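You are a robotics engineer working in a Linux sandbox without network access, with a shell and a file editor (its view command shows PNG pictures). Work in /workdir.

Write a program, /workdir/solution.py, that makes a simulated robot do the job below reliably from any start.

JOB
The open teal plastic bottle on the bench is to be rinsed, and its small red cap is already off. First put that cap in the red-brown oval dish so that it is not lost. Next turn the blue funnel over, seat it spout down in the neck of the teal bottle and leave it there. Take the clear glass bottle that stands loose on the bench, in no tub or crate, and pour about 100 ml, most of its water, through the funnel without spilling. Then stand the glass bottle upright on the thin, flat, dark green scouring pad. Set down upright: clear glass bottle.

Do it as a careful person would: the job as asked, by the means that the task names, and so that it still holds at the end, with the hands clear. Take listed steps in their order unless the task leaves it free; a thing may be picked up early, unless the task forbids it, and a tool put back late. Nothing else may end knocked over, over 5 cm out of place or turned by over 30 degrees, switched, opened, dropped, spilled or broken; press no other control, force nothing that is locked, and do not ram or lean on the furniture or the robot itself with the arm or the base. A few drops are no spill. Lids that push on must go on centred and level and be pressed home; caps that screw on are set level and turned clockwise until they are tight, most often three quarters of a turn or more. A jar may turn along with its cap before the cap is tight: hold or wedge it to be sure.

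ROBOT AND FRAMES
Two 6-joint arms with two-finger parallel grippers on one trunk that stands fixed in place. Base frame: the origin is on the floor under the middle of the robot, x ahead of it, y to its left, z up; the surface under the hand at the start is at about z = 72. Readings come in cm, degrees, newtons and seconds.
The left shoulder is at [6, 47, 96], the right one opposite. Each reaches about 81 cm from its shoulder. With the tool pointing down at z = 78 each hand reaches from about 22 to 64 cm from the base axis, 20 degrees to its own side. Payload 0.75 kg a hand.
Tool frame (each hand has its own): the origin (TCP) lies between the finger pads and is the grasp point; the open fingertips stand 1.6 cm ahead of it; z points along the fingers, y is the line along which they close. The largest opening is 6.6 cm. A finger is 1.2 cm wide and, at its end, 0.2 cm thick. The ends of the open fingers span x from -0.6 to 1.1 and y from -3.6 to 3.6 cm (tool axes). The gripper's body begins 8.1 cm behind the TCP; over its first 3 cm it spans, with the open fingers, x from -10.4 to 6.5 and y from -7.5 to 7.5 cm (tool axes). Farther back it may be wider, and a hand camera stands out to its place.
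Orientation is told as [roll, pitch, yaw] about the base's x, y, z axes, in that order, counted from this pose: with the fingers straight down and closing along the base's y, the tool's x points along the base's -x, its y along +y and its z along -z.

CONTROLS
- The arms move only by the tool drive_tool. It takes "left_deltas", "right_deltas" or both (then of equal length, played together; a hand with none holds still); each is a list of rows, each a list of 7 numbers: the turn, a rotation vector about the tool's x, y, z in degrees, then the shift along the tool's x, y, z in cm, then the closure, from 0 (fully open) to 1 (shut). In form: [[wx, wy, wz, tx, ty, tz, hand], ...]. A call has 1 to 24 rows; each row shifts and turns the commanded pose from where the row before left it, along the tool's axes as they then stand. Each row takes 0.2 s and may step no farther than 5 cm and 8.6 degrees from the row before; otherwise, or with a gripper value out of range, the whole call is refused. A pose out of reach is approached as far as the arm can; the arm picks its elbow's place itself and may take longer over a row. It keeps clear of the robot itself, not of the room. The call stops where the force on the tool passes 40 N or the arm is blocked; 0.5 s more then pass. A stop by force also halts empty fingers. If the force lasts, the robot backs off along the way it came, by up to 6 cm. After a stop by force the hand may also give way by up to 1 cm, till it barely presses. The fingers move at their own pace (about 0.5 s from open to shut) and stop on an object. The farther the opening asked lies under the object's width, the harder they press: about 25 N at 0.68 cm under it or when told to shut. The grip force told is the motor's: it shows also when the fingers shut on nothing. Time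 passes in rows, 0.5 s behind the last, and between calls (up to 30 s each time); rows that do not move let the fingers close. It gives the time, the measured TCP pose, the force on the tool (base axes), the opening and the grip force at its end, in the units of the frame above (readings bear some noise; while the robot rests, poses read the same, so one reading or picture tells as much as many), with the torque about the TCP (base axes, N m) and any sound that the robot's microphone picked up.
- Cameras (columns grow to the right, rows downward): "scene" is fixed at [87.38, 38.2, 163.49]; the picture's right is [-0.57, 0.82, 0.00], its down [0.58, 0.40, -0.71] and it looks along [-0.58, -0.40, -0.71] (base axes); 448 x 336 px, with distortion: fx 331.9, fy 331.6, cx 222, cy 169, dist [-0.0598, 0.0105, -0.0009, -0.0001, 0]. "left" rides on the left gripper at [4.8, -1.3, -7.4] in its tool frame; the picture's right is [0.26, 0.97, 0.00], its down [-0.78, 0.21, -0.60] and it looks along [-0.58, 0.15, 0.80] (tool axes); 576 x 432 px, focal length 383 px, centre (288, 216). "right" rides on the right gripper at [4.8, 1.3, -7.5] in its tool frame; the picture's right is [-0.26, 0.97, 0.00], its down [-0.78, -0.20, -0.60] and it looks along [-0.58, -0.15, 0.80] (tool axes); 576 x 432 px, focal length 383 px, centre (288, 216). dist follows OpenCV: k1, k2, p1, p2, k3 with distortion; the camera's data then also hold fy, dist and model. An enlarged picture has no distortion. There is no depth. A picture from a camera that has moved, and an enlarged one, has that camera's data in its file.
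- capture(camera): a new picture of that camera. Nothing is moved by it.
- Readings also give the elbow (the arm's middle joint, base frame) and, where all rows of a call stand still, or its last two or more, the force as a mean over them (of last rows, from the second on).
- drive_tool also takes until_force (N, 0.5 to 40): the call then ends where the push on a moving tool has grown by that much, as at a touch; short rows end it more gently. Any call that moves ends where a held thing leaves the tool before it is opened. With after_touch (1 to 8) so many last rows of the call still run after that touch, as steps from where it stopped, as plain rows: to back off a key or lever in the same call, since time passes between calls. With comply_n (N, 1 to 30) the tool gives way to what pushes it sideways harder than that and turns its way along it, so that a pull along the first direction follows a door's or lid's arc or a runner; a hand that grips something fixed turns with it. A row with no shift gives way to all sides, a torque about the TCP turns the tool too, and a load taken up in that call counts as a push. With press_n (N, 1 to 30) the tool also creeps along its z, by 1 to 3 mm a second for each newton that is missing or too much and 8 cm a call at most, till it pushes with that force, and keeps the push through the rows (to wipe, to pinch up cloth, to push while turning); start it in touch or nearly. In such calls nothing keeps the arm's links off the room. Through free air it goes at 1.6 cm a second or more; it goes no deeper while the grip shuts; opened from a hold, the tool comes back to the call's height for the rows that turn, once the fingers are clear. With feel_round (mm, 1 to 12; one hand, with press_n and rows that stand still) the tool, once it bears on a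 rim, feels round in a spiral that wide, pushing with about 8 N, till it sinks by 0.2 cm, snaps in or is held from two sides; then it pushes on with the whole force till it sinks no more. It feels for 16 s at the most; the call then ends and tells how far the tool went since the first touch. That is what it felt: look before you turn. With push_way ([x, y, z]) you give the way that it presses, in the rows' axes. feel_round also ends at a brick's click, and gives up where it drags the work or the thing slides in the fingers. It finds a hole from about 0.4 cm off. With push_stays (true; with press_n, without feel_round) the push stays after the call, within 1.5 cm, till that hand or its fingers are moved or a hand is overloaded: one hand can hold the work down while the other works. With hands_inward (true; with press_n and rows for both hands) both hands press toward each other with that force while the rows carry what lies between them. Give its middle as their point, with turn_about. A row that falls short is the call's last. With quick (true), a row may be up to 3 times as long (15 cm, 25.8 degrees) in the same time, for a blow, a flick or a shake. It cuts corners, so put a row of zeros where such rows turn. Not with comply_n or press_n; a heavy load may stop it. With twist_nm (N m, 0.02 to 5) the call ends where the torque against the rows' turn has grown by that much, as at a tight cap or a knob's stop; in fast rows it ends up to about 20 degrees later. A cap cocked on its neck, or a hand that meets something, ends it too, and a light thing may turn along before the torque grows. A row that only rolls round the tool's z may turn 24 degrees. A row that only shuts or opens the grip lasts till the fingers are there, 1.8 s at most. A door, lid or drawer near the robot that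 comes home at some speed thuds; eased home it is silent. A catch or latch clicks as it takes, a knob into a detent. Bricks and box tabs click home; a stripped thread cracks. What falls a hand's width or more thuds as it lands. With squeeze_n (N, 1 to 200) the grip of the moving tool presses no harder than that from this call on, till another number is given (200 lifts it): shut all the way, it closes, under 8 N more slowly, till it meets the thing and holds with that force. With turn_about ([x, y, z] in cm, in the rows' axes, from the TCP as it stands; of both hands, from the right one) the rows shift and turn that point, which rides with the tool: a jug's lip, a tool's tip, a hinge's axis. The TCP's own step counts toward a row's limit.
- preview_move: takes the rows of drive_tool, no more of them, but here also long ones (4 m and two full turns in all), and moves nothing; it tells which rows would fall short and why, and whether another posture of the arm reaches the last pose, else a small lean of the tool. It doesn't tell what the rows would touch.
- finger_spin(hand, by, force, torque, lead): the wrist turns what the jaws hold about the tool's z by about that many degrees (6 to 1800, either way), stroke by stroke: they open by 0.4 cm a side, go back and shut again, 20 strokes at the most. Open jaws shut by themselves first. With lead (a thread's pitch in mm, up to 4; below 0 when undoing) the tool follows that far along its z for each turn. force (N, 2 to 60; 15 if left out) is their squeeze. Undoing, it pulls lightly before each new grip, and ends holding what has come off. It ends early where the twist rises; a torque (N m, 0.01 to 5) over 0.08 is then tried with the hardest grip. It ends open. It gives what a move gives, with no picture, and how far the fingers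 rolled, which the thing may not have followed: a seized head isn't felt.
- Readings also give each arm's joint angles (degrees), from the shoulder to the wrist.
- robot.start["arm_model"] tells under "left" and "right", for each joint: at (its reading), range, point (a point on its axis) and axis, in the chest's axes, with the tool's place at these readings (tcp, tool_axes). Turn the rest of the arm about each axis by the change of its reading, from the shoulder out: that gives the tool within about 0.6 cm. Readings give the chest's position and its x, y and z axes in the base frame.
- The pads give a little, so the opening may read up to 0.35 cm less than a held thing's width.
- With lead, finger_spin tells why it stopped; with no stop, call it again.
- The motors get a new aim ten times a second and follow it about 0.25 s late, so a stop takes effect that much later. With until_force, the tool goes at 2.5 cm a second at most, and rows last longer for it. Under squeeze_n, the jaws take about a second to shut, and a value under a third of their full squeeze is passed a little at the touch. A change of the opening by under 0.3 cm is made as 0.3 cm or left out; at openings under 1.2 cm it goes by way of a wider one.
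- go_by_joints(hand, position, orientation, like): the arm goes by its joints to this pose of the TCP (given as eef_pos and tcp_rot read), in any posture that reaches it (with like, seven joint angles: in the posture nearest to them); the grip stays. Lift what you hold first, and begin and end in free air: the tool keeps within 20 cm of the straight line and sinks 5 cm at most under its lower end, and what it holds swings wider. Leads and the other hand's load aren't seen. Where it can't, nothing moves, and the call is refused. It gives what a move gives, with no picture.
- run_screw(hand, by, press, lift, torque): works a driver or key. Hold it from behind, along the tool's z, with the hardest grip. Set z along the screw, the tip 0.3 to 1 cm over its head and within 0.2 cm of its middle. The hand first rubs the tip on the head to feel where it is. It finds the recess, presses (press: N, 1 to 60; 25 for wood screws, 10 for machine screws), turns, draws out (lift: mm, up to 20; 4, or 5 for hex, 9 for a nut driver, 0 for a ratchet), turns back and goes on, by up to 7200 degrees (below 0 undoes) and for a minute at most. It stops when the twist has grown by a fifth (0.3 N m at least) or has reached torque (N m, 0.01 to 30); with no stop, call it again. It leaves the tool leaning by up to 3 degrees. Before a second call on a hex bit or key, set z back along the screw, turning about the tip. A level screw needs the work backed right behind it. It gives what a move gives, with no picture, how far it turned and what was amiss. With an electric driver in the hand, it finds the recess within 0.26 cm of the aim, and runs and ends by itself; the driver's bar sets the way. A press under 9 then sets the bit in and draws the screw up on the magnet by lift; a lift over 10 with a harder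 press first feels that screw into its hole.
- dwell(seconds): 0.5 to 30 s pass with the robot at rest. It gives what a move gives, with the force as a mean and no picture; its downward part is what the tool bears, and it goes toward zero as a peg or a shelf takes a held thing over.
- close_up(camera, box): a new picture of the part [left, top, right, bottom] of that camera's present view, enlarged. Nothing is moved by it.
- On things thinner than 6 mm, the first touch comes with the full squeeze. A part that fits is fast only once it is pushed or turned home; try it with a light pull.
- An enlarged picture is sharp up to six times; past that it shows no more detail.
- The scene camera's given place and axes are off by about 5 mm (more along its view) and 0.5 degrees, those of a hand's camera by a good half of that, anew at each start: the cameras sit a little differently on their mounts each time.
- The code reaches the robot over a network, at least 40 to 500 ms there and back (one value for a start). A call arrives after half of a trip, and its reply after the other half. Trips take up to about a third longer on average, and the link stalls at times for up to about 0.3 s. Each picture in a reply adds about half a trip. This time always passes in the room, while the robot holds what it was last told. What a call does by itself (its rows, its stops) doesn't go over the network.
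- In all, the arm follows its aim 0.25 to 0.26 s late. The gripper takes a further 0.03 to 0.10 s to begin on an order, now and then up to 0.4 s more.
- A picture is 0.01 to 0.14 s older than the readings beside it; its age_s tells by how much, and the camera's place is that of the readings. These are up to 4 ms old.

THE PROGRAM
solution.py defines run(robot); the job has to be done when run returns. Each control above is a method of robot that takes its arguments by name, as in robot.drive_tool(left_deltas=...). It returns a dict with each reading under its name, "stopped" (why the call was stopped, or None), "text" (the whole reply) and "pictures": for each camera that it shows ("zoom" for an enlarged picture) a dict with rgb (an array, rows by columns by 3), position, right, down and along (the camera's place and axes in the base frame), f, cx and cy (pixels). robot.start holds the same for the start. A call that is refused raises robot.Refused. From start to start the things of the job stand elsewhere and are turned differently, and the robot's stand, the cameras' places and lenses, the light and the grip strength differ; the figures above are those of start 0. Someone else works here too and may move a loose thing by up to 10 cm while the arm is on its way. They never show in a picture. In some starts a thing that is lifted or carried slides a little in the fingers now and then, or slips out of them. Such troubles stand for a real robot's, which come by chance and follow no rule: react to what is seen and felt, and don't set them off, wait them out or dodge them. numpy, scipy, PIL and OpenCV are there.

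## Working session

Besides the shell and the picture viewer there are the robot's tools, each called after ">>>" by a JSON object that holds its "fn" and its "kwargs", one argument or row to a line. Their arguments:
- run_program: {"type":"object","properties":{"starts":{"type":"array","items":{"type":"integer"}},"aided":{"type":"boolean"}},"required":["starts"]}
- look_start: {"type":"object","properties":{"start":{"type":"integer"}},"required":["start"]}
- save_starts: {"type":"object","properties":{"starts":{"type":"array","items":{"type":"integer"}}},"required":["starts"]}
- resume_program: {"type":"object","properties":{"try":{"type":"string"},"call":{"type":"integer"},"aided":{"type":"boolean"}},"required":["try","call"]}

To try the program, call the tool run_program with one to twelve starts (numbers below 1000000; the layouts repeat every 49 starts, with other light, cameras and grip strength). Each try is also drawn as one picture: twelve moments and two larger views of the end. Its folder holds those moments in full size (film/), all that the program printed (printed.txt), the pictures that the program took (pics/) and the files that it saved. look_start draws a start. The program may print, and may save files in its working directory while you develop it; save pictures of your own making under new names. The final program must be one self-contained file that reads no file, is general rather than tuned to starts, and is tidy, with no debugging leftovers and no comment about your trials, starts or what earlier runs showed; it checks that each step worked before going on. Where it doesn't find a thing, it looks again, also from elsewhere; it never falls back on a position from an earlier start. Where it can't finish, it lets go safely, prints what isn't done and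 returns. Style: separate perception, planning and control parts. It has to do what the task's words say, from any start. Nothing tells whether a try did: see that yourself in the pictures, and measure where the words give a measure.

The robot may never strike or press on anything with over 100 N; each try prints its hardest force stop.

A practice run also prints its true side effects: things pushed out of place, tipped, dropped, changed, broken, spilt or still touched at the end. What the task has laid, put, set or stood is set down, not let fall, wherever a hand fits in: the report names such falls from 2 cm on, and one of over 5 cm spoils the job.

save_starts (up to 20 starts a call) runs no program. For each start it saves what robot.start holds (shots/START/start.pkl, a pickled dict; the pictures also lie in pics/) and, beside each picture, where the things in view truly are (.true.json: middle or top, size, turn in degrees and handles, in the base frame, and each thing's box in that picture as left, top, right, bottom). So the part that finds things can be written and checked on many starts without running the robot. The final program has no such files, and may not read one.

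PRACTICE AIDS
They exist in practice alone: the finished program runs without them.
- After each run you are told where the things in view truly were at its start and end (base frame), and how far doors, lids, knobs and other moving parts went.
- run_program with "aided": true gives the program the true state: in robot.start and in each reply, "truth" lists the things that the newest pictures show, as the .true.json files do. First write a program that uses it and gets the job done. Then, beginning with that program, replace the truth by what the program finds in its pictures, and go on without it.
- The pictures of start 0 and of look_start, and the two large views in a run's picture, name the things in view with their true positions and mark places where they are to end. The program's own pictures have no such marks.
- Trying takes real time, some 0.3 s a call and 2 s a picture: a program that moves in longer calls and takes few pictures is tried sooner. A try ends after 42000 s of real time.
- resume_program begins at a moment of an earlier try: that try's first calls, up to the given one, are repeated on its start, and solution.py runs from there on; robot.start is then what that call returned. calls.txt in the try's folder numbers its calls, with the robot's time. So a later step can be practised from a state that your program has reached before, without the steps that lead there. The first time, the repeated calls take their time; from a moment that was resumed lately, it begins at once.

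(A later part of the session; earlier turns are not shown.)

```bash
cd /workdir && cat src/see.py
```

```text
def ring(height, a, b=None, squareness=2.0, count=48):
    """Points on a level circle, ellipse or rounded rectangle with the half axes a and b."""
    t = np.linspace(0, 2 * np.pi, count, endpoint=False)
    c, s = np.cos(t), np.sin(t)
    x, y = np.sign(c) * np.abs(c) ** (2 / squareness), np.sign(s) * np.abs(s) ** (2 / squareness)
    return np.c_[a * x, (a if b is None else b) * y, np.full(count, float(height))]


def solid(*rings):
    """A convex body, given by its level sections."""
    return np.vstack([ring(*r) for r in rings])


def horizon(points, eye):
    """Corners of a convex body's outline as seen from `eye`, and the outward normals of the edges that follow them."""
    d = points - eye
    d /= np.linalg.norm(d, axis=1, keepdims=True)
    middle = unit(d.mean(0))
    u = unit(np.cross(middle, [0.3, 0.5, 0.81]))
    flat = np.c_[d @ u, d @ np.cross(middle, u)] / np.maximum(d @ middle, 0.02)[:, None]
    order = cv2.convexHull((flat * 1000).astype(np.float32), returnPoints=False)[:, 0]
    normals = np.cross(d[order], np.roll(d[order], -1, 0))
    normals /= np.linalg.norm(normals, axis=1, keepdims=True) + 1e-15
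    return points[order], normals * -np.sign(normals @ middle)[:, None]


class Patch:
    """A region of one colour: the union of some convex bodies."""

    def __init__(self, colour, *bodies):
        self.colour, self.bodies = colour, bodies

    def outline(self, T, eye, count):
        """About `count` points spread along the outline, and the outward directions there."""
        hulls = [horizon(apply(T, body), eye) for body in self.bodies]
        runs = [np.r_[0, np.cumsum(np.linalg.norm(np.cross(np.roll(p, -1, 0) - p, p - eye), axis=1))] for p, _ in hulls]
        step = sum(run[-1] for run in runs) / count
        points, normals = [], []
        for k, ((corners, outward), run) in enumerate(zip(hulls, runs)):
            at = np.interp(np.arange(0, run[-1], step), run, np.arange(len(run)))
            edge = np.minimum(at.astype(int), len(corners) - 1)
            p = corners[edge] + (at - edge)[:, None] * (np.roll(corners, -1, 0) - corners)[edge]
            beside = p + 0.08 * outward[edge] - eye
            free = np.ones(len(p), bool)
            for _, other in hulls[:k] + hulls[k + 1:]:
                free &= (beside @ other.T).max(1) > 0
            points.append(p[free])
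            normals.append(outward[edge][free])
        return np.vstack(points), np.vstack(normals)


class Band(Patch):
    """The near half of a strip round a cylinder: a label on clear glass."""

    def __init__(self, colour, radius, low, high):
        super().__init__(colour)
        self.radius, self.low, self.high = radius, low, high

    def outline(self, T, eye, count):
        x, y, _ = apply(inverse(T), eye)
        half = np.arccos(min(self.radius / np.hypot(x, y), 0.99))
        along = np.arctan2(y, x) + half * np.linspace(-0.75, 0.75, count // 4)
        points, edges, ways = [], [], []
        for a, heights, up in ((along, self.high, 1), (along, self.low, -1),
                               (np.arctan2(y, x) + half, np.linspace(self.low + 0.3, self.high - 0.3, count // 4), 0),
                               (np.arctan2(y, x) - half, np.linspace(self.low + 0.3, self.high - 0.3, count // 4), 0)):
            a, heights = np.broadcast_arrays(a, heights)
            out = np.c_[np.cos(a), np.sin(a), 0 * a]
            points.append(self.radius * out + heights[:, None] * UP)
            edges.append(np.cross(UP, out) if up else 0 * out + UP)
            ways.append(0 * out + up * UP if up else out)
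        points, edges, ways = apply(T, np.vstack(points)), np.vstack(edges) @ T[:3, :3].T, np.vstack(ways) @ T[:3, :3].T
        normals = np.cross(edges, points - eye)
        normals /= np.linalg.norm(normals, axis=1, keepdims=True)
        return points, normals * np.sign(np.sum(normals * ways, 1))[:, None]


class Thing:
    """What the program knows of a thing. Its frame lies in the middle of its foot, z up.

    `patch` is how it looks and `balls` the room that it takes. `yaws` are the turns in which to search for it,
    and `enough` is the share of its outline that has to be seen."""

    def __init__(self, name, patch, balls, height, yaws=(0,), enough=0.55, mass=0.0):
        self.name, self.patch, self.balls, self.height = name, patch, np.array(balls, float), height
        self.yaws, self.enough, self.mass = yaws, enough, mass


def balls_round(height, a, b, radius, count):
    return [(*p, radius) for p in ring(height, a, b, count=count)]


def balls_upright(*heights_and_radii):
    return [(0, 0, height, radius) for height, radius in heights_and_radii]


RED = Colour((-14, -8, 7, 11), (100, 135), (35, 55))
RED_BROWN = Colour((-2, 3, 14, 19), (80, 115), (20, 35))
BLUE = Colour((200, 210, 250, 262), (25, 55))
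TEAL = Colour((156, 166, 196, 206), (30, 60), (8, 16), too_vivid=(185, 235))
DARK_GREEN = Colour((100, 118, 163, 172), (30, 50))
YELLOW_GREEN = Colour((35, 41, 120, 135), (85, 125), (30, 50))
CUSHION = Colour((230, 245, 345, 355), (20, 40), (5, 12))
GEAR_COLOURS = Colour((-20, -10, 20, 26), (140, 170)), Colour((140, 150, 240, 250), (130, 160))

CAP = Thing("red cap", Patch(RED, solid((0, 1.77), (2.6, 1.64), (2.8, 1.54))),
            balls=[(0, 0, 1.4, 2.0)], height=2.8, enough=0.72)
DISH = Thing("oval dish", Patch(RED_BROWN, solid((0, 6.8, 3.4, 2.8), (2.8, 8.4, 4.8, 2.8))),
             balls=balls_round(1.7, 7.4, 4.0, 1.3, 16), height=3.0, yaws=range(0, 180, 20))
FUNNEL = Thing("funnel", Patch(BLUE, solid((0, 5.75), (0.7, 5.75)), solid((0.7, 5.42), (7.56, 0.78)),
                               solid((7.56, 0.78), (12.5, 0.57))),
               balls=balls_round(0.9, 4.8, 4.8, 1.1, 12) + balls_upright((2.6, 3.4), (6, 1.6), (9, 0.9), (11.8, 0.7)),
               height=12.5)
BOTTLE = Thing("teal bottle", Patch(TEAL, solid((0, 4.1, 3.2, 2.6), (0.8, 4.4, 3.5, 2.6), (16.4, 4.4, 3.5, 2.6),
                                                (17.9, 3.75, 3.1, 2.6), (22.3, 1.73)),
                                    solid((22.3, 1.73), (23.1, 1.51)), solid((23.1, 1.51), (24.5, 1.51))),
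               balls=balls_upright(*product((3, 6, 9, 12, 15), [4.6]), (19.5, 3.0), (22.5, 2.0), (24.8, 1.9)),
               height=24.5, yaws=(0, 45, 90, 135))
GLASS = Thing("glass bottle", Band(YELLOW_GREEN, 2.95, 3.1, 6.66),
              balls=balls_upright(*product((2.5, 5, 7.5, 10, 13, 16), [3.2]), (19, 2.2), (21.5, 1.9)),
              height=22.8, enough=0.42, mass=0.5)
PAD = Thing("scouring pad", Patch(DARK_GREEN, solid((0, 6.25, 4.4, 30), (0.5, 6.25, 4.4, 30))),
            balls=[(0, 0, 0, 0.5)], height=0.5, yaws=range(0, 180, 20))
THINGS = (BOTTLE, GLASS, FUNNEL, DISH, CAP, PAD)


def finger_bodies(gap):
    """The two fingers as convex bodies in the tool's frame."""
    corners = np.array([(-0.3, 0, 1.7), (1.15, 0, 1.7), (-0.3, 0.35, 1.7), (1.15, 0.35, 1.7),
                        (-1.3, 0, -4), (2.6, 0, -4), (-1.3, 2.4, -4), (2.6, 2.4, -4), (-1.6, 0, -7), (2.6, 0, -7)])
    return [(corners + [0, gap / 2 - 0.08, 0]) * [1, side, 1] for side in (1, -1)]


class Sighting:
    """A thing's pose as one view shows it; `support` is the share of its outline in view that lies on an edge."""

    def __init__(self, T, view, support, in_view):
        self.T, self.view, self.support, self.in_view = T, view, support, in_view
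        self.range = np.linalg.norm(T[:3, 3] - view.eye)
        self.doubt = 1.3 if view.hand is None else 0.4 + 0.05 * self.range


def search(view, thing, places, turns, keep):
    """The likeliest poses among these places and turns, by the thing's colour inside and outside its outline."""
    likeness = view.likeness(thing.patch.colour)
    tiles = np.round((places - places.mean(0)) / 12.0)
    found = []
    for tile in np.unique(tiles, axis=0):
        here = places[np.all(tiles == tile, axis=1)]
        for R in turns:
            points, normals = thing.patch.outline(pose(R, here.mean(0)), view.eye, 64)
            points, middle = points - here.mean(0), points.mean(0) - here.mean(0)
            tinted = view.sample(likeness, here[:, None] + (points[::4] + middle) / 2).mean(1)
            tinted += view.sample(likeness, here[:, None] + (points - 0.4 * normals)[::2]).mean(1)
            some = here[tinted > 0.1]
            if len(some):
                at = some[:, None] + points
                shown = view.sample(view.open, at)
                inner, outer = view.sample(likeness, at - 0.4 * normals), view.sample(likeness, at + 0.7 * normals)
                core = view.sample(likeness, (at + some[:, None] + middle) / 2)
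                score = np.sum(shown * (0.8 * inner + 0.2 * core - 0.7 * outer), 1) / (shown.sum(1) + 0.15 * len(points))
                found.append((score.max(), pose(R, some[score.argmax()])))
    best = []
    for score, T in sorted(found, key=lambda a: -a[0]):
        if score > 0.12 and len(best) < keep and all(distance(T, other)[0] > 4 for other in best):
            best.append(T)
    return best


def edges_near(view, colour, points, normals, reach):
    """How far along the normals (pixels) the colour ends, and how clearly."""
    scale = np.linalg.norm(points - view.eye, axis=1) / view.f
    step = max(0.25, reach / 12)
    width = max(3, round(1.5 / step))
    t = step * np.arange(-12 - width, 13 + width)
    line = points[:, None] + normals[:, None] * (scale[:, None] * t)[..., None]
    total = np.cumsum(view.sample(view.likeness(colour), line), 1)
    inner = (total[:, width:-width] - total[:, :-2 * width]) / width
    outer = (total[:, 2 * width:] - total[:, width:-width]) / width
    t = t[width:-width]
    shown = view.sample(view.open, line)
    shown = shown[:, :-2 * width] * shown[:, 2 * width:] > 0.98
    strength = (inner - outer) * shown
    best = np.argmax(strength * (1 - 0.4 * (t / reach) ** 2), 1)
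    rows = np.arange(len(points))
    if reach > 3:
        return t[best] + step / 2, strength[rows, best]
    rgb = view.sample(view.smooth, line)
    contrast = np.linalg.norm(rgb[:, width + 2:2 - width] - rgb[:, width - 2:-2 - width], axis=-1)
    sharp = np.argmax(contrast * (np.abs(t - t[best][:, None]) < 2.1), 1)
    return t[sharp], strength[rows, best]


def fit(view, thing, start, slack=(3.0, 1.5, 4.0), reach=1.5):
    """Fit a thing's outline to a view. `slack` is how far it may be from `start`: across and along its axis (cm), and in tilt."""
    T, middle = start, [0, 0, thing.height / 2]
    (across, along, tilt), axes = slack, start[:3, :3]
    prior = 1 / np.array([across, across, along, *np.radians([tilt, tilt, 30.0 if len(thing.yaws) > 1 else 0.01])])
    widest = reach * view.f / np.linalg.norm(apply(T, middle) - view.eye)
    for pixels in [r for r in (48, 24, 24, 12, 12, 6, 6) if r < max(1.5 * widest, 7)] + [3, 3]:
        centre = apply(T, middle)
        points, normals = thing.patch.outline(T, view.eye, 160)
        offset, strength = edges_near(view, thing.patch.colour, points, normals, pixels)
        gain = view.f / np.linalg.norm(points - view.eye, axis=1)
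        J = (np.c_[normals @ axes, np.cross(points - centre, normals) @ axes] * gain[:, None])[strength > 0.3]
        e, shown = offset[strength > 0.3], view.shows(points)
        if len(e) < 8:
            return Sighting(T, view, 0.0, shown.mean())
        moved = np.r_[(centre - apply(start, middle)) @ axes, np.radians(rotvec(axes.T @ T[:3, :3]))]
        x = np.zeros(6)
        for spread in (pixels, pixels / 2, pixels / 3, pixels / 4, pixels / 4):
            w = 0.1 / (pixels / 4) ** 2 / (1 + ((e - J @ x) / spread) ** 2)
            x = np.linalg.solve(J.T @ (J * w[:, None]) + np.diag(prior ** 2), J.T @ (w * e) - prior ** 2 * moved)
        R = axes @ from_rotvec(np.degrees(moved[3:] + x[3:]))
        T = pose(R, centre + axes @ x[:3] - R @ middle)
    tolerance = 1.2 + 0.04 * np.linalg.norm(J[:, :3], axis=1)
    return Sighting(T, view, np.sum(np.abs(e - J @ x) < tolerance) / max(shown.sum(), 1), shown.mean())


def spot(view, thing, places):
    """A sighting of a thing that stands on the bench at one of the places, or None."""
    slack = (3.0, 0.6, 1.0) if view.hand is None else (3.0, 2.0, 4.0)
    seen = [fit(view, thing, T, slack) for T in search(view, thing, places, [about_z(yaw) for yaw in thing.yaws], 3)]
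    seen = [s for s in seen if s.support > thing.enough and s.in_view > 0.55 and abs(s.T[2, 3] - BENCH) < 1.5 + 0.07 * s.range]
    return max(seen, key=lambda s: s.support, default=None)


def track(view, thing, T, spread, tilt=4.0):
    """A sighting of a thing within about `spread` cm of where it is expected, or None."""
    steps = np.linspace(-spread, spread, 17)
    across = np.stack(np.meshgrid(steps, steps), -1).reshape(-1, 2) @ view.frame[:3, :2].T
    along = spread * unit(T[:3, 3] - view.eye)
    starts = [start for depth in (0, -0.6, 0.6)
              for start in search(view, thing, T[:3, 3] + depth * along + across, [T[:3, :3]], 1)]
    seen = [fit(view, thing, start, (spread, spread, tilt), reach) for start in starts + [T] for reach in (0.5, 1.2)]
    seen = [s for s in seen if s.support > 0.45 and s.in_view > 0.1 and distance(s.T, T)[0] < 2 * spread + 0.03 * s.range]
    return max(seen, key=lambda s: s.support - 0.02 * distance(s.T, T)[0] / spread, default=None)


def near_wall(view, T, radius, heights, angles):
    """A table of points on a cylinder about the z axis of T, in that frame; the angles count from the side facing the camera."""
    x, y, _ = apply(inverse(T), view.eye)
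    z, angle = np.meshgrid(heights, np.arctan2(y, x) + angles, indexing="ij")
    return np.stack([radius * np.cos(angle), radius * np.sin(angle), z], -1)


def slid_glass(view, T):
    """The pose of the held glass bottle, which may have slid along its axis since it was at T, or None."""
    label, slides = GLASS.patch, np.arange(-4.0, 4.5, 0.025)
    wall = near_wall(view, T, label.radius, label.high + slides, np.linspace(-0.7, 0.7, 40))
    total = np.cumsum(view.sample(view.likeness(label.colour), apply(T, wall)).mean(1))
    top_edge = (total[12:-24] - total[:-36]) / 12 - (total[36:] - total[12:-24]) / 24
    return T @ pose(np.eye(3), slides[12 + top_edge.argmax()] * UP) if top_edge.max() > 0.4 else None


Offset = namedtuple("Offset", "vector pairs")


def offset_between(views, first, second, spread):
    """From a point on one thing to a point on another, each given as (thing, expected pose, point), by the views that show both.

    The error in a camera's place cancels in this, and so does its tilt where the teal bottle shows the vertical.
    Returns the offset with each such view's two sightings, or None."""
    weight, total, pairs, plumb = np.zeros((3, 3)), np.zeros(3), [], second[0] is BOTTLE
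    for view in views:
        a = track(view, *first[:2], spread, tilt=6.0)
        b = track(view, *second[:2], spread, tilt=0.5 if plumb and view.hand is None else 6.0)
        if a and b:
            level = turn_onto(b.T[:3, 2], UP) if plumb else np.eye(3)
            start, end = apply(a.T, first[2]), apply(b.T, second[2])
            ray = level @ unit(end - view.eye)
            W = min(a.support, b.support) ** 2 * (np.eye(3) - (1 - (5 / b.range) ** 2) * np.outer(ray, ray))
            weight, total = weight + W, total + W @ level @ (end - start)
            pairs.append((a, b))
    return Offset(np.linalg.solve(weight, total), pairs) if pairs else None


def parallax(offset):
    """The widest angle between the views that went into an offset."""
    rays = np.array([unit(seen.T[:3, 3] - seen.view.eye) for seen, _ in offset.pairs])
    return np.degrees(np.arccos(min(np.abs(rays @ rays.T).min(), 1.0)))


def cap_in_dish(view, dish):
    """A sighting of the cap on the floor of the dish, against which it stands out by its brightness alone, or None."""
    floor = apply(dish, np.vstack([ring(0.5, a, a / 2) for a in (2, 4, 6)]))
    dark = np.median(view.sample(view.hsv[2], floor[:, None])[view.shows(floor)]) if view.shows(floor).any() else 255.0
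    bright = Colour((-14, -8, 12, 16), (80, 110), (1.2 * dark, 1.45 * dark))
    top = Thing(CAP.name, Patch(bright, solid((2.6, 1.64), (2.8, 1.56))), CAP.balls, CAP.height)
    places = apply(dish, bench_grid((-6, 6.1), (-3, 3.1), 0.4).reshape(-1, 3) + (0.4 - BENCH) * UP)
    seen = [fit(view, top, T, (1.0, 0.7, 4.0), 0.5) for T in search(view, top, places, [dish[:3, :3]], 2)]
    return max((s for s in seen if s.support > 0.45 and s.in_view > 0.5), key=lambda s: s.support, default=None)


def bench_grid(xs, ys, step):
    """A table of points on the bench."""
    return np.stack(np.meshgrid(np.arange(*xs, step), np.arange(*ys, step), BENCH, indexing="ij"), -1)[:, :, 0]


def find_clutter(views, cells, poses):
    """The bench cells that every view of them shows covered by crates or tubs, which are large and strongly coloured.

    `poses` are those of the job's things, which do not count."""
    seen, bare = np.zeros(cells.shape[:2], bool), np.zeros(cells.shape[:2], bool)
    for view in views:
        for thing, T in poses.items():
            view.screen(apply(T, np.vstack(thing.patch.bodies or [solid((0, 3), (thing.height, 2))])), 8 if view.hand else 3)
        gear = np.zeros_like(view.open)
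        for colour in GEAR_COLOURS:
            vivid = cv2.morphologyEx(np.uint8(view.likeness(colour) * view.open > 0.5), cv2.MORPH_OPEN, np.ones((3, 3), np.uint8))
            for contour in cv2.findContours(vivid, cv2.RETR_EXTERNAL, cv2.CHAIN_APPROX_SIMPLE)[0]:
                if cv2.contourArea(cv2.convexHull(contour)) > (0.06 * view.f) ** 2:
                    cv2.fillConvexPoly(gear, cv2.convexHull(contour), 1.0)
        shown, covered = view.shows(cells), view.sample(gear, cells) > 0.5
        seen |= shown & covered
        bare |= shown & ~covered & (view.sample(cv2.blur(view.likeness(CUSHION), (9, 9)), cells) < 0.2)
    for T in poses.values():
        bare |= np.linalg.norm(cells - T[:3, 3], axis=-1) < 10
    taken = cv2.morphologyEx(np.uint8(seen & ~bare & (cells[..., 0] > BENCH_EDGE)), cv2.MORPH_OPEN, np.ones((3, 3), np.uint8))
    _, blobs = cv2.connectedComponents(taken)
    return taken * (np.bincount(blobs.ravel()) > 25)[blobs]
```

```bash
cd /workdir && cat src/plan.py
```

```text
# ========================================================================================================================
# Planning
# ========================================================================================================================

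TALL = BENCH + 36.0  # no other gear on the bench stands higher
EASY_LIFT, HARD_LIFT = 10.8, 12.0  # N m on a shoulder: up to the first it surely rises, past the second it may stall
STAND = np.array([17.0, 83.0])  # front and top of the robot's own stand
HAND_BALLS = np.array([(0, 0, -10.5, 3.0), (0, 4.8, -9.8, 2.7), (0, -4.8, -9.8, 2.7), (4.4, 0, -8.6, 2.2),
                       (-4.5, 0, -10.8, 2.5), (-8.2, 0, -10.4, 2.6), (0, 0, -14.5, 3.6), (0, 0, -19, 3.8)])
FINGER_BALLS = np.array([(0.4, 0.1, 0.6, 0.9), (0.5, 0.7, -2.2, 1.5), (0.6, 1.2, -5.5, 2.1)])


class Kinematics:
    """Closed-form kinematics of one arm: waist, shoulder, elbow and a roll-pitch-roll wrist."""

    JOINTS = [0, 1, 3, 4, 5, 6]

    def __init__(self, model, chest):
        T, points, axes = np.eye(4), [], []
        for j in self.JOINTS:
            point, axis = np.array(model["point"][j]), model["axis"][j]
            points.append(apply(T, point))
            axes.append(T[:3, :3] @ axis)
            R = turn(axis, -model["at"][j])
            T = T @ pose(R, point - R @ point)
        self.shoulder = points[1] + chest
        self.upper = points[2] - points[1]
        self.fore = np.linalg.norm(points[4] - points[2])
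        self.hand = np.linalg.norm(apply(T, model["tcp"]) - points[4])
        self.sign = np.sign([axis[np.argmax(np.abs(axis))] for axis in axes])
        self.limits = np.array(model["range"])[self.JOINTS]

    def frames(self, q):
        """Elbow, wrist, and the tool's position and axes, for joint angles of shape (..., 6)."""
        q = np.moveaxis(np.asarray(q, float) * self.sign, -1, 0)
        R = about_z(q[0]) @ about_y(q[1])
        elbow = self.shoulder + R @ self.upper
        R = R @ about_y(q[2])
        wrist = elbow + self.fore * R[..., 2]
        R = R @ about_z(q[3]) @ about_y(q[4]) @ about_z(q[5])
        return elbow, wrist, wrist + self.hand * R[..., 2], R

    def forward(self, q):
        _, _, tcp, R = self.frames(q)
        return pose(R, tcp)

    def burden(self, q, load):
        """The torque (N m) that the arm's own weight and a load (kg) put on the shoulder."""
        elbow, wrist, tcp, _ = self.frames(q)
        lever = sum(mass * (point - self.shoulder) for mass, point in ((0.96, elbow), (1.01, wrist), (0.41 + load, tcp)))
        return 0.0981 * np.sum(lever * about_z(np.asarray(q, float)[..., 0] * self.sign[0])[..., 0], -1)

    def solutions(self, T, margin=3.0):
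        """The joint angles (none, one or two sets) that put the tool at T."""
        x, y, h = T[:3, 3] - self.hand * T[:3, 2] - self.shoulder
        upper, span = np.linalg.norm(self.upper), np.sqrt(x * x + y * y + h * h)
        if not 8.0 < span < upper + self.fore - 0.8:
            return []
        lean = np.degrees(np.arctan2(self.upper[0], self.upper[2]))
        rise = np.degrees(np.arccos((upper ** 2 + span ** 2 - self.fore ** 2) / (2 * upper * span)))
        bend = np.degrees(np.arccos((span ** 2 - upper ** 2 - self.fore ** 2) / (2 * upper * self.fore)))
        waist = np.degrees(np.arctan2(y, x))
        shoulder = np.degrees(np.arctan2(np.hypot(x, y), h)) - rise - lean
        elbow = bend + lean
        W = (about_z(waist) @ about_y(shoulder + elbow)).T @ T[:3, :3]
        roll = np.degrees(np.arctan2(W[1, 2], W[0, 2]))
        pitch = np.degrees(np.arccos(np.clip(W[2, 2], -1, 1)))
        spin = np.degrees(np.arctan2(W[2, 1], -W[2, 0]))
        found = []
        for wrist in ((roll, pitch, spin), (roll + 180, -pitch, spin + 180)):
            q = wrap(np.array((waist, shoulder, elbow) + wrist) * self.sign)
            if np.all(q > self.limits[:, 0] + margin) and np.all(q < self.limits[:, 1] - margin):
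                found.append(q)
        return found

    def nearest(self, T, like, margin=3.0):
        found = self.solutions(T, margin)
        return min(found, key=lambda q: np.abs(q - like).sum()) if found else None


def moved_balls(T, balls):
    return np.c_[apply(T, balls[:, :3]), balls[:, 3]]


class Room:
    """Where the things are believed to be, and which parts of the bench are taken by other gear."""

    STEP = 2.0
    CELLS = bench_grid((0, 110), (-90, 90), STEP)
    REACH = bench_grid((16, 77), (-58, 56), 1.0).reshape(-1, 3)

    def __init__(self):
        self.poses, self.doubts = {}, {}
        self.riders = {}  # for a thing: the thing that sits on it, and its pose there
        self.set_clutter(np.ones(self.CELLS.shape[:2], np.uint8))

    def set_clutter(self, taken):
        self.free = np.minimum(cv2.distanceTransform(1 - taken, cv2.DIST_L2, 5), 50) * self.STEP

    def put(self, thing, T, doubt):
        self.poses[thing], self.doubts[thing] = T, doubt
        if thing in self.riders:
            rider, seat = self.riders[thing]
            self.put(rider, T @ seat, doubt)

    def seat(self, rider, base, seat):
        self.riders[base] = rider, seat
        self.put(base, self.poses[base], 1.5)

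    def shift(self, thing, by):
        """Move a thing, with what it sits on or carries."""
        base = next((base for base, (rider, _) in self.riders.items() if rider is thing), thing)
        self.put(base, shifted(self.poses[base], by), 1.5)

    def place(self, thing):
        return self.poses[thing][:3, 3]

    def haunts(self, thing):
        """The places on the bench where a thing may be by now."""
        if thing not in self.poses:
            return self.REACH
        return self.REACH[np.linalg.norm(self.REACH - self.place(thing), axis=1) < 14 + self.doubts[thing]]

    def free_spots(self, thing):
        """Places between the two arms where a thing could stand well clear of all else, the best first."""
        spots, balls = bench_grid((28, 60), (-24, 25), 4.0).reshape(-1, 3), self.balls([thing])
        clear = np.minimum((cdist(spots[:, :2], balls[:, :2]) - balls[:, 3]).min(1), self.clutter_gap(spots) - 5)
        merit = np.minimum(clear, 14) - np.linalg.norm(spots - [44, 0, BENCH], axis=1) / 5
        return [spots[k] for k in np.argsort(-merit)[:20] if clear[k] > 8]

    def note(self, thing, seen):
        """Take a sighting of a thing on the bench into account, if it is the best so far or the thing has been moved."""
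        T = pose(turn_onto(seen.T[:3, 2], UP) @ seen.T[:3, :3], [*seen.T[:2, 3], BENCH])
        moved = thing in self.poses and distance(T, self.poses[thing])[0] > 1.6 * (seen.doubt + self.doubts[thing])
        if moved or seen.doubt <= self.doubts.get(thing, np.inf):
            self.put(thing, T, seen.doubt)

    def balls(self, skip=()):
        return np.vstack([np.zeros((0, 4))] + [moved_balls(T, t.balls) for t, T in self.poses.items() if t not in skip])

    def clutter_gap(self, points):
        index = np.moveaxis((points[..., :2] - self.CELLS[0, 0, :2]) / self.STEP, -1, 0)
        return np.hypot(map_coordinates(self.free, index, order=1, mode="nearest"), np.maximum(points[..., 2] - TALL, 0))


def arm_balls(arm, q, loaded=True):
    """Balls round the arm, its hand and its load, for a table of joint angles: centres and radii."""
    fingers = FINGER_BALLS + [0, arm.gap / 2, 0, 0]
    balls = [HAND_BALLS, fingers, fingers * [1, -1, 1, 1]]
    if loaded and arm.load:
        balls.append(moved_balls(arm.hold, arm.load.balls))
    balls = np.vstack(balls)
    elbow, wrist, tcp, R = arm.kin.frames(q)
    links = [elbow + share * (wrist - elbow) for share in np.linspace(0, 0.84, 6)]
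    centres = np.concatenate([np.stack(links, 1), tcp[:, None] + balls[:, :3] @ np.swapaxes(R, 1, 2)], 1)
    return centres, np.r_[np.full(len(links), 4.0), balls[:, 3]]


def rest_poses(arm):
    return [pose(tool_axes(0, 90), arm.kin.shoulder + [ahead, 0, 22]) for ahead in (22, 28)]


Plan = namedtuple("Plan", "cost path label")


class Planner:
    """Chooses postures and paths for one arm among the things, the clutter and the other arm."""

    WANTED = np.array([4.0, 4.0, 2.0, 3.0, 7.0])  # cm from: things, other arm, bench, stand, clutter
    NEEDED = np.array([0.2, 1.0, -1.0, 0.0, -1.0])

    def __init__(self, arm, other, room):
        self.arm, self.other, self.room, self.kin = arm, other, room, arm.kin

    def _other_balls(self, loaded=True):
        centres, radii = arm_balls(self.other, self.other.q[None], loaded)
        return np.c_[centres[0], radii]

    def gaps(self, q, skip=()):
        """The least clearance from each kind of obstacle over a table of joint angles."""
        centres, radii = arm_balls(self.arm, np.atleast_2d(q))
        x, z = centres[..., 0], centres[..., 2]
        found = []
        for balls in (self.room.balls((*skip, self.arm.load, self.other.load)), self._other_balls()):
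            apart = cdist(centres.reshape(-1, 3), balls[:, :3]) - balls[:, 3]
            found.append(apart.min(1, initial=50.0).reshape(x.shape))
        found += [z - BENCH, np.hypot(np.maximum(x - STAND[0], 0), np.maximum(z - STAND[1], 0)), self.room.clutter_gap(centres)]
        return np.array([(gap - radii).min() for gap in found])

    def hidden(self, eye, points, skip):
        """The share of the points that things or the other arm hide from an eye."""
        balls = np.vstack([self.room.balls((*skip, self.other.load)), self._other_balls(False)])
        ways = points - eye
        along = np.clip((balls[:, :3] - eye) @ ways.T / np.sum(ways ** 2, 1), 0, 0.9)
        miss = np.linalg.norm(eye + along[..., None] * ways - balls[:, None, :3], axis=-1)
        return np.mean(np.any(miss < balls[:, 3:], 0))

    def _joint_line(self, first, poses):
        """The postures that follow these poses from a first one without a jump, or None."""
        line = [first]
        for T in poses:
            q = self.kin.nearest(T, line[-1])
            if q is None or np.abs(q - line[-1]).max() > 22:
                return None
            line.append(q)
        return np.array(line)

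    def _strain(self, line, fine, lifted):
        """A cost for a joint near its limit, a full stretch, a heavy lift and, in fine work, a straight wrist."""
        room = np.minimum(line - self.kin.limits[:, 0], self.kin.limits[:, 1] - line).min()
        return (3 * ramp(room, 15, 3) ** 2 + 6 * ramp(line[:, 2].min(), 65, 35) ** 2
                + 5 * max(self.kin.burden(line, lifted).max() - EASY_LIFT, 0) ** 2
                + fine * 5 * ramp(np.abs(line[:, 4]).min(), 28, 5) ** 2)

    def lines(self, options, skip, fine, lifted):
        """For options (cost, key poses, label): the feasible ones as (cost, joint line, label), best first."""
        found = []
        for cost, keys, label in options:
            starts = self.kin.solutions(keys[0])
            if not starts or not self.kin.solutions(keys[-1]):
                continue
            poses = [T for a, b in zip(keys, keys[1:]) for T in straight(a, b, 2.0)]
            for line in filter(lambda line: line is not None, (self._joint_line(q, poses) for q in starts)):
                gaps = self.gaps(line, skip)
                if np.all(gaps > self.NEEDED):
                    crowding = 10 * np.sum(ramp(gaps, self.WANTED, self.NEEDED) ** 2)
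                    travel = np.abs(line[0] - self.arm.q).sum() / 200 + 0.5 * (line[0, 4] * self.arm.q[4] < 0)
                    found.append((cost + crowding + travel + self._strain(line, fine, lifted), line, label))
        return sorted(found, key=lambda a: a[0])

    def _exits(self, q, waist):
        """This posture, others above it and drawn back from it, and one swung round to this angle of the waist."""
        T = self.kin.forward(q)
        back = unit((self.kin.shoulder - T[:3, 3]) * [1, 1, 0])
        ways = [rise * UP + pull for rise in (0, 6, 12, 20, 28, 36) for pull in (0 * back, 10 * back, 20 * back, -8 * T[:3, 2])]
        return [q, np.r_[waist, q[1:]]] + [a for a in (self.kin.nearest(shifted(T, way), q) for way in ways[1:]) if a is not None]

    def _leg(self, a, b, least, upright):
        """Whether the straight way between two postures keeps the clearances, and the load upright and light enough."""
        q = np.linspace(a, b, 3 + int(np.abs(b - a).max() / 2.5))
        if upright < 180 and (self.kin.frames(q)[3] @ self.arm.hold[:3, 2])[:, 2].min() < np.cos(np.radians(upright)):
            return False
        if self.arm.load and b[1] < a[1] - 1:
            burdens = self.kin.burden(np.vstack([self.arm.q, q]), self.arm.load.mass)
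            if burdens.max() > max(burdens[0] + 0.2, HARD_LIFT):
                return False
        return np.all(self.gaps(q[::5]) >= least) and np.all(self.gaps(q) >= least)

    def route(self, goal, care, upright):
        """Joint waypoints to a posture, or None.

        `care` is the share of the wanted clearance that is kept, and `upright` how far the load may lean on the way."""
        start, wanted = self.arm.q, self.NEEDED + care * (self.WANTED - self.NEEDED)
        at_start, at_goal = (np.minimum(self.gaps(q) - 0.4, wanted) for q in (start, goal))
        outs = [q for q in self._exits(start, goal[0]) if self._leg(start, q, at_start, upright)]
        ins = [q for q in self._exits(goal, start[0]) if self._leg(q, goal, at_goal, upright)]
        paths = [np.array([start, a, b, goal]) for a in outs for b in ins]
        paths.sort(key=lambda path: np.linalg.norm(np.diff(path, axis=0) * [1, 1, 1, 0.4, 0.4, 0.2], axis=1).sum())
        for least in (wanted, np.minimum(at_start, at_goal)):
            for path in paths:
                if self._leg(path[1], path[2], least, upright):
                    return path[1:]
        return None

    def choose(self, options, skip=(), fine=True, lifted=0.0, then=None):
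        """A plan for the best option that can be reached from here, or None.

        `lifted` is the mass that has to be raised along an option, and `then` plans what is to follow it."""
        weighed, viable = [], []
        for cost, line, label in self.lines(options, skip, fine, lifted):
            if len(weighed) < 12 and all(np.abs(line[0] - q).max() > 18 for q in weighed):
                weighed.append(line[0])
                sequel = then(line[-1], label) if then else Plan(0.0, None, None)
                viable += [(cost + sequel.cost, line[0], label)] if sequel else []
        leans = (30, 50) if self.arm.load is GLASS else (180,)
        for concession, (care, upright) in enumerate(product((1.0, 0.4), leans)):
            for cost, q, label in sorted(viable, key=lambda a: a[0]):
                path = self.route(q, care, upright)
                if path is not None:
                    return Plan(cost + 2 * concession, path, label)
        return None

    def holding(self, thing, grip, q):
        """A planner for this arm as it would be at q, with a thing in this grip."""
        arm = copy(self.arm)
        arm.q, arm.load, arm.hold = q, thing, centred(inverse(grip))
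        return Planner(arm, self.other, self.room)

    def finding(self, thing, place):
        """A planner for this arm as it would be with both hands empty and at rest, and a thing standing at a place."""
        arms, room = [copy(self.arm), copy(self.other)], copy(self.room)
        for arm in arms:
            arm.q, arm.load, arm.gap = arm.kin.solutions(rest_poses(arm)[0])[0], None, arm.OPENING
        room.poses = {**room.poses, thing: pose(np.eye(3), place)}
        return Planner(*arms, room)

    def placings(self, place, ways):
        """Options that take the load along these ways about a place."""
        return [(cost, [shifted(T, place) @ inverse(self.arm.hold) for T in keys], label) for cost, keys, label in ways]

    def pickings(self, thing, grips):
        """Options that take up a thing by these grips."""
        T = self.room.poses[thing]
        return [(cost, [T @ shifted(grip, stations[0]), T @ grip, shifted(T @ grip, 7 * UP)], (grip, stations))
                for cost, grip, stations in grips]

    def plan_carry(self, errand):
        """A plan to bring the load to the start of one of the errand's ways."""
        options = self.placings(apply(self.room.poses[errand.target], errand.goal), errand.ways)
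        return self.choose(options, errand.skip, lifted=errand.lifted)

    def plan_pick(self, errand):
        """A plan to take up the errand's thing such that it can then be brought to its goal."""
        def then(q, label):
            return self.holding(errand.thing, label[0], q).plan_carry(errand)

        return self.choose(self.pickings(errand.thing, errand.grips), [errand.thing], lifted=errand.thing.mass, then=then)

    def viewpoints(self, points, best_range, best_dip, skip=()):
        """Options that aim the hand's camera at the middle of some points."""
        past_fingers = unit([0.4, -0.3, 1] if self.arm.load else [0, -0.22, 1])
        for azimuth, steeper, farther in product(range(-120, 121, 15), (0, 15, -15, -30), (0, 6, 12, 20, 30)):
            R = tool_axes(azimuth, best_dip + steeper)
            T = pose(R, np.mean(points, 0) - R @ apply(self.arm.mount, (best_range + farther) * past_fingers))
            if self.kin.solutions(T):
                blocked = self.hidden(apply(T, self.arm.mount[:3, 3]), np.array(points), skip)
                yield 15 * blocked + farther / 5 + abs(steeper) / 15, [T], T
```

```bash
cd /workdir && cat src/ways.py src/arm.py src/look.py
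```

```text
TIP, NECK, MOUTH, LABEL, FOOT, PAD_TOP = np.outer([FUNNEL.height, BOTTLE.height, GLASS.height, 5.0, 0, PAD.height], UP)
SEAT = pose(about_y(180.0), 33.25 * UP)  # the seated funnel in the teal bottle's frame
GLASS_GRIP = 7.8 * UP
OUTFLOW = MOUTH + [0, 0.17, 0]  # the glass bottle pours while its water stands above this point


def cap_grips():
    """Grips are (cost, the tool's pose in the thing's frame, stations on the way in)."""
    return [(abs(90 - dip) / 30, pose(R, 2.55 * UP), [-back * R[:, 2] for back in (10, 5)])
            for azimuth, dip in product(range(-180, 180, 15), (90, 75, 60, 48, 105, 120)) for R in [tool_axes(azimuth, dip)]]


def funnel_grips():
    """Nearly level grips on the spout, so that a roll of the wrist turns the funnel over."""
    return [(dip / 10, pose(R, 8.7 * UP), [-back * R[:, 2] for back in (12, 8, 4.5, 2)])
            for azimuth, dip in product(range(-180, 180, 10), (6, 10)) for R in [tool_axes(azimuth, dip)]]


def glass_grips():
    """Grips just above the label, from which the hand's camera sees the water."""
    return [(abs(dip - 20) / 5, pose(tool_axes(azimuth, dip), GLASS_GRIP + 0.7 * ahead), np.outer((-13, -8.5, -4.5), ahead))
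            for azimuth, dip in product(range(-180, 180, 10), (20, 25)) for ahead in [about_z(azimuth)[:, 0]]]


def centred(hold):
    """A round thing's pose in the tool's frame once the fingers have shut on it, with the hand on its -x side."""
    axis = unit(hold[:3, 2] * [1, 0, 1])
    return pose(np.c_[np.cross([0, 1, 0], axis), [0, 1, 0], axis], hold[:3, 3] * [1, 0, 1])


def glass_slide(hold):
    """How far the glass bottle has slid down in the fingers."""
    return inverse(hold)[2, 3] - GLASS_GRIP[2]


def setting_ways(height):
    """Ways are (cost, the load's key poses about its goal, label)."""
    return [(0, [shifted(T, 9 * UP), T], T) for yaw in range(0, 360, 12) for T in [pose(about_z(yaw), height * UP)]]


def funnel_ways():
    """Spout down into the neck, and the hand back from there."""
    over = [pose(about_z(yaw) @ about_y(180.0), TIP) for yaw in range(0, 360, 8)]
    return [(0, [shifted(T, 7 * UP), shifted(T, -UP), shifted(T, -UP - 9 * T[:3, 0])], T) for T in over]


def pouring_ways():
    """From upright to the full tilt, and to the pose in which the water is read."""
    return [(0, [tipped(yaw, tilt) for tilt in (0, 35, 70, 85, 100)] + [rolled(tipped(yaw, 80), -25)], yaw)
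            for yaw in range(-90, 120, 10)]


def standing_ways(lengthwise):
    """In the middle of the pad or, where the hand has no room there, towards one of its ends.

    They slope down and away from the robot, so that the shoulder need not rise on them."""
    return [(5 * abs(end), [shifted(T, 9 * UP - 6 * T[:3, 0]), shifted(T, 4 * UP), T, shifted(T, -9 * T[:3, 0])], T)
            for yaw, end in product(range(0, 360, 10), (0, 1, -1)) for T in [pose(about_z(yaw), 2.4 * end * lengthwise)]]


def tipped(yaw, tilt):
    """The glass bottle's pose about the middle of the funnel's rim, tipped to its left by `tilt` degrees."""
    R = about_z(yaw) @ turn([1, 0, 0], -tilt)
    if tilt < 70:
        return pose(R, apply(tipped(yaw, 70), GLASS_GRIP) + 9 * ramp(tilt, 70, 0) * UP - R @ GLASS_GRIP)
    mouth = about_z(yaw) @ [0, -2.0, np.interp(tilt, (70, 80, 90), (7.5, 5.4, 4.4))]
    return pose(R, mouth - R @ MOUTH)


def rolled(T, degrees):
    """The glass bottle rolled about its axis, which shows its underside to the hand's camera, with the wrist left in place."""
    return shifted(T, abs(degrees) * (0.34 * UP - 0.07 * T[:3, 0])) @ pose(about_z(degrees), FOOT)


def pouring_tilt(volume):
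    """The tilt at which the glass bottle pours till this many millilitres are left."""
    tilts = np.arange(101.0, 80.0, -0.5)
    ups = [turn([1, 0, 0], -tilt)[2] for tilt in tilts]
    return np.interp(volume, [water_volume(up, up @ OUTFLOW) for up in ups], tilts)


# A thing, the hands that may take it, its grips, the finger gaps that mean it is held and the squeeze for it;
# the point on it that goes to a goal on a target, the ways about that goal, the things that it may touch there,
# and the mass that has to be raised on those ways.
Errand = namedtuple("Errand", "thing sides grips widths squeeze point target goal ways skip lifted", defaults=[0.0])
CAP_TO_DISH = Errand(CAP, ("left", "right"), cap_grips(), (3.0, 3.9), 12, FOOT, DISH, FOOT, setting_ways(0.9), [DISH])
FUNNEL_TO_NECK = Errand(FUNNEL, ("left", "right"), funnel_grips(), (1.0, 2.4), 200, TIP, BOTTLE, NECK, funnel_ways(), [BOTTLE])
GLASS_TO_FUNNEL = Errand(GLASS, ("right",), glass_grips(), (4.8, 6.0), 200, LABEL, FUNNEL, FOOT, pouring_ways(), [], GLASS.mass)
GLASS_TO_PAD = Errand(GLASS, ("right", "left"), glass_grips(), (4.8, 6.0), 200, FOOT, PAD, PAD_TOP, None, [PAD])
# ========================================================================================================================
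# Control
# ========================================================================================================================

class Stopped(Exception):
    """An arm's move was cut short."""

    def __init__(self, arm, why):
        super().__init__(why)
        self.arm = arm


class FellShort(Stopped):
    """The arm could not take a pose on its way."""


class Dropped(Stopped):
    """The thing in the hand is gone."""


class Arm:
    """One arm: follows paths by rows, and trims out the sag and stiction that its readings show."""

    PLAY = np.array([0.12, 0.8, 0.35, 0.1, 0.2, 0.1])  # degrees by which friction holds a joint off its aim
    OPENING = 6.6

    def __init__(self, robot, side):
        self.robot, self.side = robot, side
        self.kin = Kinematics(robot.start["arm_model"][side], np.array(robot.start["chest position"]))
        self._read(robot.start)
        self.mount = inverse(self.pose) @ View(robot.start["pictures"][side]).frame
        self.command, self.closure = self.pose.copy(), 0.0
        self.sag = np.zeros(6)  # degrees by which the joints lie off their aims, friction aside
        self.load, self.hold = None, None  # the thing in the hand, and its pose in the tool's frame
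        self.width = 0.0  # the gap of the fingers on that thing

    def _read(self, reply):
        self.pose = pose_from_reading(reply[self.side + "_eef_pos"], reply[self.side + "_tcp_rot"])
        self.q = np.array(reply[self.side + "_joint angles"])[Kinematics.JOINTS]
        self.gap = reply[self.side + "_finger_gap"]
        self.time = reply["time"]

    def _aim(self):
        """The joint angles that the present command stands for."""
        q = self.kin.nearest(self.command, self.q, margin=-20.0)
        return self.q if q is None or np.abs(q - self.q).max() > 12 else q

    def _drive(self, poses, closures=None, **options):
        """Send one row for each pose, and raise Stopped if the arm does not get through them."""
        rows, before = [], self.command
        for k, T in enumerate(poses):
            step, before = inverse(before) @ T, T
            closure = self.closure if closures is None else closures[k]
            rows.append([float(a) for a in (*rotvec(step[:3, :3]), *step[:3, 3], closure)])
        for k in range(0, len(rows), 24):
            reply = self.robot.drive_tool(**{self.side + "_deltas": rows[k:k + 24]}, **options)
            self._read(reply)
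            last = min(k + 24, len(rows)) - 1
            self.command, self.closure = poses[last], rows[last][6]
            short = "out of reach" in reply["text"]
            if reply["stopped"] or short:
                self.command = self.kin.forward(self.q - short * self.sag)
            if self.load and self.closure == 1.0 and self.gap < 0.5 * self.width:
                raise Dropped(self, f"the {self.load.name} slipped out of the hand")
            if reply["stopped"]:
                raise Stopped(self, reply["stopped"])
            if short:
                raise FellShort(self, "a pose was out of reach")
        lag = self.q - self._aim()
        self.sag = np.clip(self.sag, lag - self.PLAY, lag + self.PLAY)

    def follow(self, path, speed=3.0, **options):
        """Run through joint waypoints, at most `speed` cm a row, with a soft start and end."""
        corners = np.vstack([self._aim(), path])
        fine = np.vstack([np.linspace(a, b, 2 + int(np.abs(b - a).max() / 0.5)) for a, b in zip(corners, corners[1:])])
        _, _, tcp, R = self.kin.frames(fine)
        shift = np.linalg.norm(np.diff(tcp, axis=0), axis=1)
        twist = np.degrees(np.linalg.norm(np.diff(R, axis=0), axis=(1, 2)) / np.sqrt(2))
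        joint = np.abs(np.diff(fine, axis=0)).max(axis=1)
        run = np.r_[0, np.cumsum(np.maximum(np.maximum(shift, twist / 2.2), joint / 2.5) / speed + 1e-9)]
        count = int(np.ceil(run[-1]))
        pace = np.ones(count) if count < 3 else np.r_[0.3, 0.7, np.ones(count - 2), 0.7, 0.3]
        marks = np.cumsum(pace) / pace.sum() * run[-1]
        joints = np.stack([np.interp(marks, run, column) for column in fine.T], -1)
        first, *others = (self.kin.forward(q) for q in joints)
        self._drive(straight(self.command, first, 2.8) + others, **options)

    def _step(self, poses, speed, rise=True, **options):
        """Run through poses with each joint led by its friction. Without `rise`, the shoulder is not asked to lift."""
        path, q = [], self.q
        for T in poses:
            goal = self.kin.nearest(T, q, margin=0.0)
            if goal is None or np.abs(goal - q).max() > 60:
                raise FellShort(self, "a pose is out of reach")
            goal[1] = goal[1] if rise else max(goal[1], q[1])
            need, q = goal - q, goal
            lead = np.where(np.abs(need) > 0.12, np.sign(need) * self.PLAY - self.sag, self._aim() - self.q)
            path.append(goal + np.clip(lead, -4, 4))
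        was = self.q
        self.follow(path, speed, **options)
        went = self.q - was
        self.sag = np.where(went * np.sign(need) > 0.25, self.q - self._aim() + np.sign(went) * self.PLAY, self.sag)

    def glide(self, T, speed=1.5, within=0.2, stride=3.0, **options):
        """Go straight to T, by the readings and not just by the command."""
        poses = straight(self.pose, T, stride / 2)
        for k in range(0, len(poses), 2):
            self._step(poses[k:k + 2], speed, **options)
        for _ in range(4):
            shift, twist = distance(self.pose, T)
            if shift < within and twist < 7 * within:
                break
            self._step([T], speed, **options)

    def shift(self, by, speed=1.5, within=1.0, **options):
        self.glide(shifted(self.pose, by), speed, within, **options)

    def lower(self, T):
        """Go down to T, or to a touch. Friction can feign a touch, so it has to be felt twice at one height."""
        touches = [np.inf]
        while len(touches) < 2 or touches[-1] < touches[-2] - 0.3:
            try:
                return self._step(straight(self.pose, T, 1.0), 0.4, rise=False, until_force=8)
            except Dropped:
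                raise
            except Stopped:
                touches.append(self.pose[2, 3])

    def sink(self, T):
        """Go down to T in short steps, and give up where the tool is held up; returns the height that is left."""
        heights = [np.inf, np.inf, self.pose[2, 3] - T[2, 3]]
        while 0.3 < heights[-1] < heights[-3] - 0.25:
            self._step([shifted(T, max(heights[-1] - 0.9, 0) * UP)], 0.5)
            heights.append(self.pose[2, 3] - T[2, 3])
        return heights[-1]

    def set_opening(self, *widths, **options):
        closures = [float(np.clip(1 - width / self.OPENING, 0, 1)) for width in widths]
        self._drive([self.command] * len(widths), closures, **options)

    def wait(self, seconds):
        self._drive([self.command] * max(1, round(seconds / 0.2)))
class Failed(Exception):
    """A step that cannot be done."""


class Missed(Exception):
    """A step that did not come off and may be tried again."""


class Station:
    """The two arms with their cameras, and the room as these have shown it."""

    LOOKOUTS = {"left": [(40, 20), (46, 42), (48, 5), (30, 30), (57, 26), (32, 0)],
                "right": [(44, -20), (46, -42), (52, -6), (30, -32), (58, -28), (32, -8)]}

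    def __init__(self, robot):
        self.robot, self.room = robot, Room()
        self.left, self.right = Arm(robot, "left"), Arm(robot, "right")
        self.other = {self.left: self.right, self.right: self.left}
        self.planner = {arm: Planner(arm, other, self.room) for arm, other in self.other.items()}
        self.scene = View(robot.start["pictures"]["scene"])
        self.standing = list(THINGS)

    def hand_view(self, arm, past_load=False):
        picture = self.robot.capture(camera=arm.side)["pictures"][arm.side]
        screens = [apply(arm.pose, body) for body in finger_bodies(arm.gap)]
        if past_load and arm.load:
            screens += [apply(arm.pose @ arm.hold, body) for body in arm.load.patch.bodies]
        return View(picture, arm, screens)

    def scene_view(self):
        return View(self.robot.capture(camera="scene")["pictures"]["scene"])

    def scene_close_up(self, point, half):
        """An enlarged view of about `half` cm round a point."""
        u, v = self.scene.project(point)
        high = np.clip(half * self.scene.f / np.linalg.norm(point - self.scene.eye), 30, self.scene.height / 2)
        wide = high * self.scene.width / self.scene.height
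        u, v = np.clip(u, wide, self.scene.width - wide), np.clip(v, high, self.scene.height - high)
        box = [int(a) for a in (u - wide, v - high, u + wide, v + high)]
        return View(self.robot.close_up(camera="scene", box=box)["pictures"]["zoom"])

    def take_in(self, view):
        """Update the room from a view; returns the sightings."""
        found = {}
        for thing in self.standing:
            seen = spot(view, thing, self.room.haunts(thing))
            if seen:
                found[thing] = seen
                self.room.note(thing, seen)
                for body in thing.patch.bodies:
                    view.screen(apply(seen.T, body), 1)
        return found

    @staticmethod
    def go(arm, planning, speed=3.0):
        """Travel as `planning` lays out from where the arm is; returns the plan's label, or None if there is no way."""
        for _ in range(4):
            plan = planning()
            if plan is None:
                return None
            with suppress(FellShort):
                if np.abs(arm.q - plan.path).max() > 1.5:
                    arm.follow(plan.path, speed)
                if np.abs(arm.q - plan.path[-1]).max() < 25:
                    return plan.label
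        raise Stopped(arm, "the planned posture was not reached")

    def visit(self, arm, options):
        """Travel to the best of some poses for the empty or idle hand; False if there is no way."""
        return self.go(arm, lambda: self.planner[arm].choose(options, fine=False)) is not None

    def rest(self, arm):
        """Take an empty hand out of the way, to its own side."""
        if arm.load is None and all(distance(arm.pose, T)[0] > 3 for T in rest_poses(arm)):
            self.visit(arm, [(0, [T], T) for T in rest_poses(arm)])

    def aim(self, arm, points, best_range, best_dip, skip, tried, apart=10):
        """Bring a hand's camera to a view of some points, `apart` cm or more from the poses tried, and add it to these."""
        options = self.planner[arm].viewpoints(points, best_range, best_dip, skip)
        reached = self.visit(arm, [o for o in options if all(distance(o[2], T)[0] > apart for T in tried)])
        tried.append(arm.pose)
        return reached

    def look_out(self, arm, number):
        """Take a high view of one part of the bench."""
        options = self.planner[arm].viewpoints([[*self.LOOKOUTS[arm.side][number], BENCH]], 52, 95)
        self.visit(arm, [o for o in options if o[2][2, 3] > TALL + 3])
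        return self.hand_view(arm)

    def survey(self):
        """Find the things, and the parts of the bench to keep away from."""
        views = [self.look_out(arm, number) for number in (0, 1) for arm in self.other] + [self.scene_view()]
        for view in views:
            self.take_in(view)
        for thing in THINGS:
            if thing not in self.room.poses:
                views += self.hunt(thing)
        self.room.set_clutter(find_clutter(views, Room.CELLS, self.room.poses))

    def hunt(self, thing):
        """Search the whole bench for a thing with the free hands; returns the views taken."""
        self.room.doubts[thing] = 200.0
        views = []
        for number, arm in product((2, 3, 4, 5, 0, 1), self.other):
            if arm.load is None:
                views.append(self.look_out(arm, number))
                if thing in self.take_in(views[-1]):
                    return views
        raise Failed(f"the {thing.name} cannot be found")

    def inspect(self, arm, thing):
        """Find a thing afresh from close by."""
        tried = []
        for attempt in range(5):
            if attempt == 3:
                self.hunt(thing)
            elif attempt:
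                self.take_in(self.scene_view())
            self.rest(self.other[arm])
            T = self.room.poses[thing]
            points = apply(T, thing.patch.outline(np.eye(4), apply(inverse(T), arm.kin.shoulder), 12)[0])
            if self.aim(arm, points, 40 if attempt in (1, 2) else 32, 75, [thing], tried):
                seen = self.take_in(self.hand_view(arm, past_load=True)).get(thing)
                if seen:
                    self.room.doubts[thing] = max(self.room.doubts[thing], seen.doubt)
                    self.room.note(thing, seen)
                    return
        raise Failed(f"the {thing.name} cannot be made out")

    def look_at_glass(self, arm):
        """See how the glass bottle lies in the fingers now; returns the view and the bottle's pose."""
        view, believed = self.hand_view(arm), arm.pose @ arm.hold
        T = slid_glass(view, believed)
        if T is None:  # the label has slid out of the picture
            T = believed @ pose(np.eye(3), (glass_slide(arm.hold) - 3.0) * UP)
        arm.hold = inverse(arm.pose) @ T
        return view, T

    def measure(self, observer, first, second, earlier=()):
        """The offset from a point on one thing to a point on another, as offset_between gives it."""
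        middle = (apply(first[1], 5 * UP) + apply(*second[1:])) / 2
        return offset_between([self.hand_view(observer), self.scene_close_up(middle, 20), *earlier], first, second, 4.5)

    def observe(self, arm, errand, tried, apart=10):
        """Bring the other hand to a view of the load and its goal."""
        held, place = apply(arm.pose @ arm.hold, 5 * UP), apply(self.room.poses[errand.target], errand.goal)
        points = np.linspace(held, place + 0.3 * (place - held), 5)
        return self.aim(self.other[arm], points, 14 + np.linalg.norm(points[-1] - points[0]), 65, [errand.target], tried, apart)

    def relate(self, arm, errand, earlier=()):
        """Measure with the other hand from the load to its goal, and move the target to match; returns the offset or None."""
        held, there = arm.pose @ arm.hold, self.room.poses[errand.target]
        offset = self.measure(self.other[arm], (arm.load, held, errand.point), (errand.target, there, errand.goal), earlier)
        if offset:
            self.room.shift(errand.target, apply(held, errand.point) + offset.vector - apply(there, errand.goal))
        return offset

    def seen_again(self, thing, seen, within, moved=0.0):
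        """Whether the camera of a sighting, which has stood still since, shows the thing at that place, or `moved` from it."""
        T = shifted(seen.T, moved)
        again = track(self.hand_view(seen.view.hand) if seen.view.hand else self.scene_close_up(T[:3, 3], 28), thing, T, 1.0)
        return again is not None and distance(again.T, T)[0] < within * max(seen.range / 35, 1.0)
```

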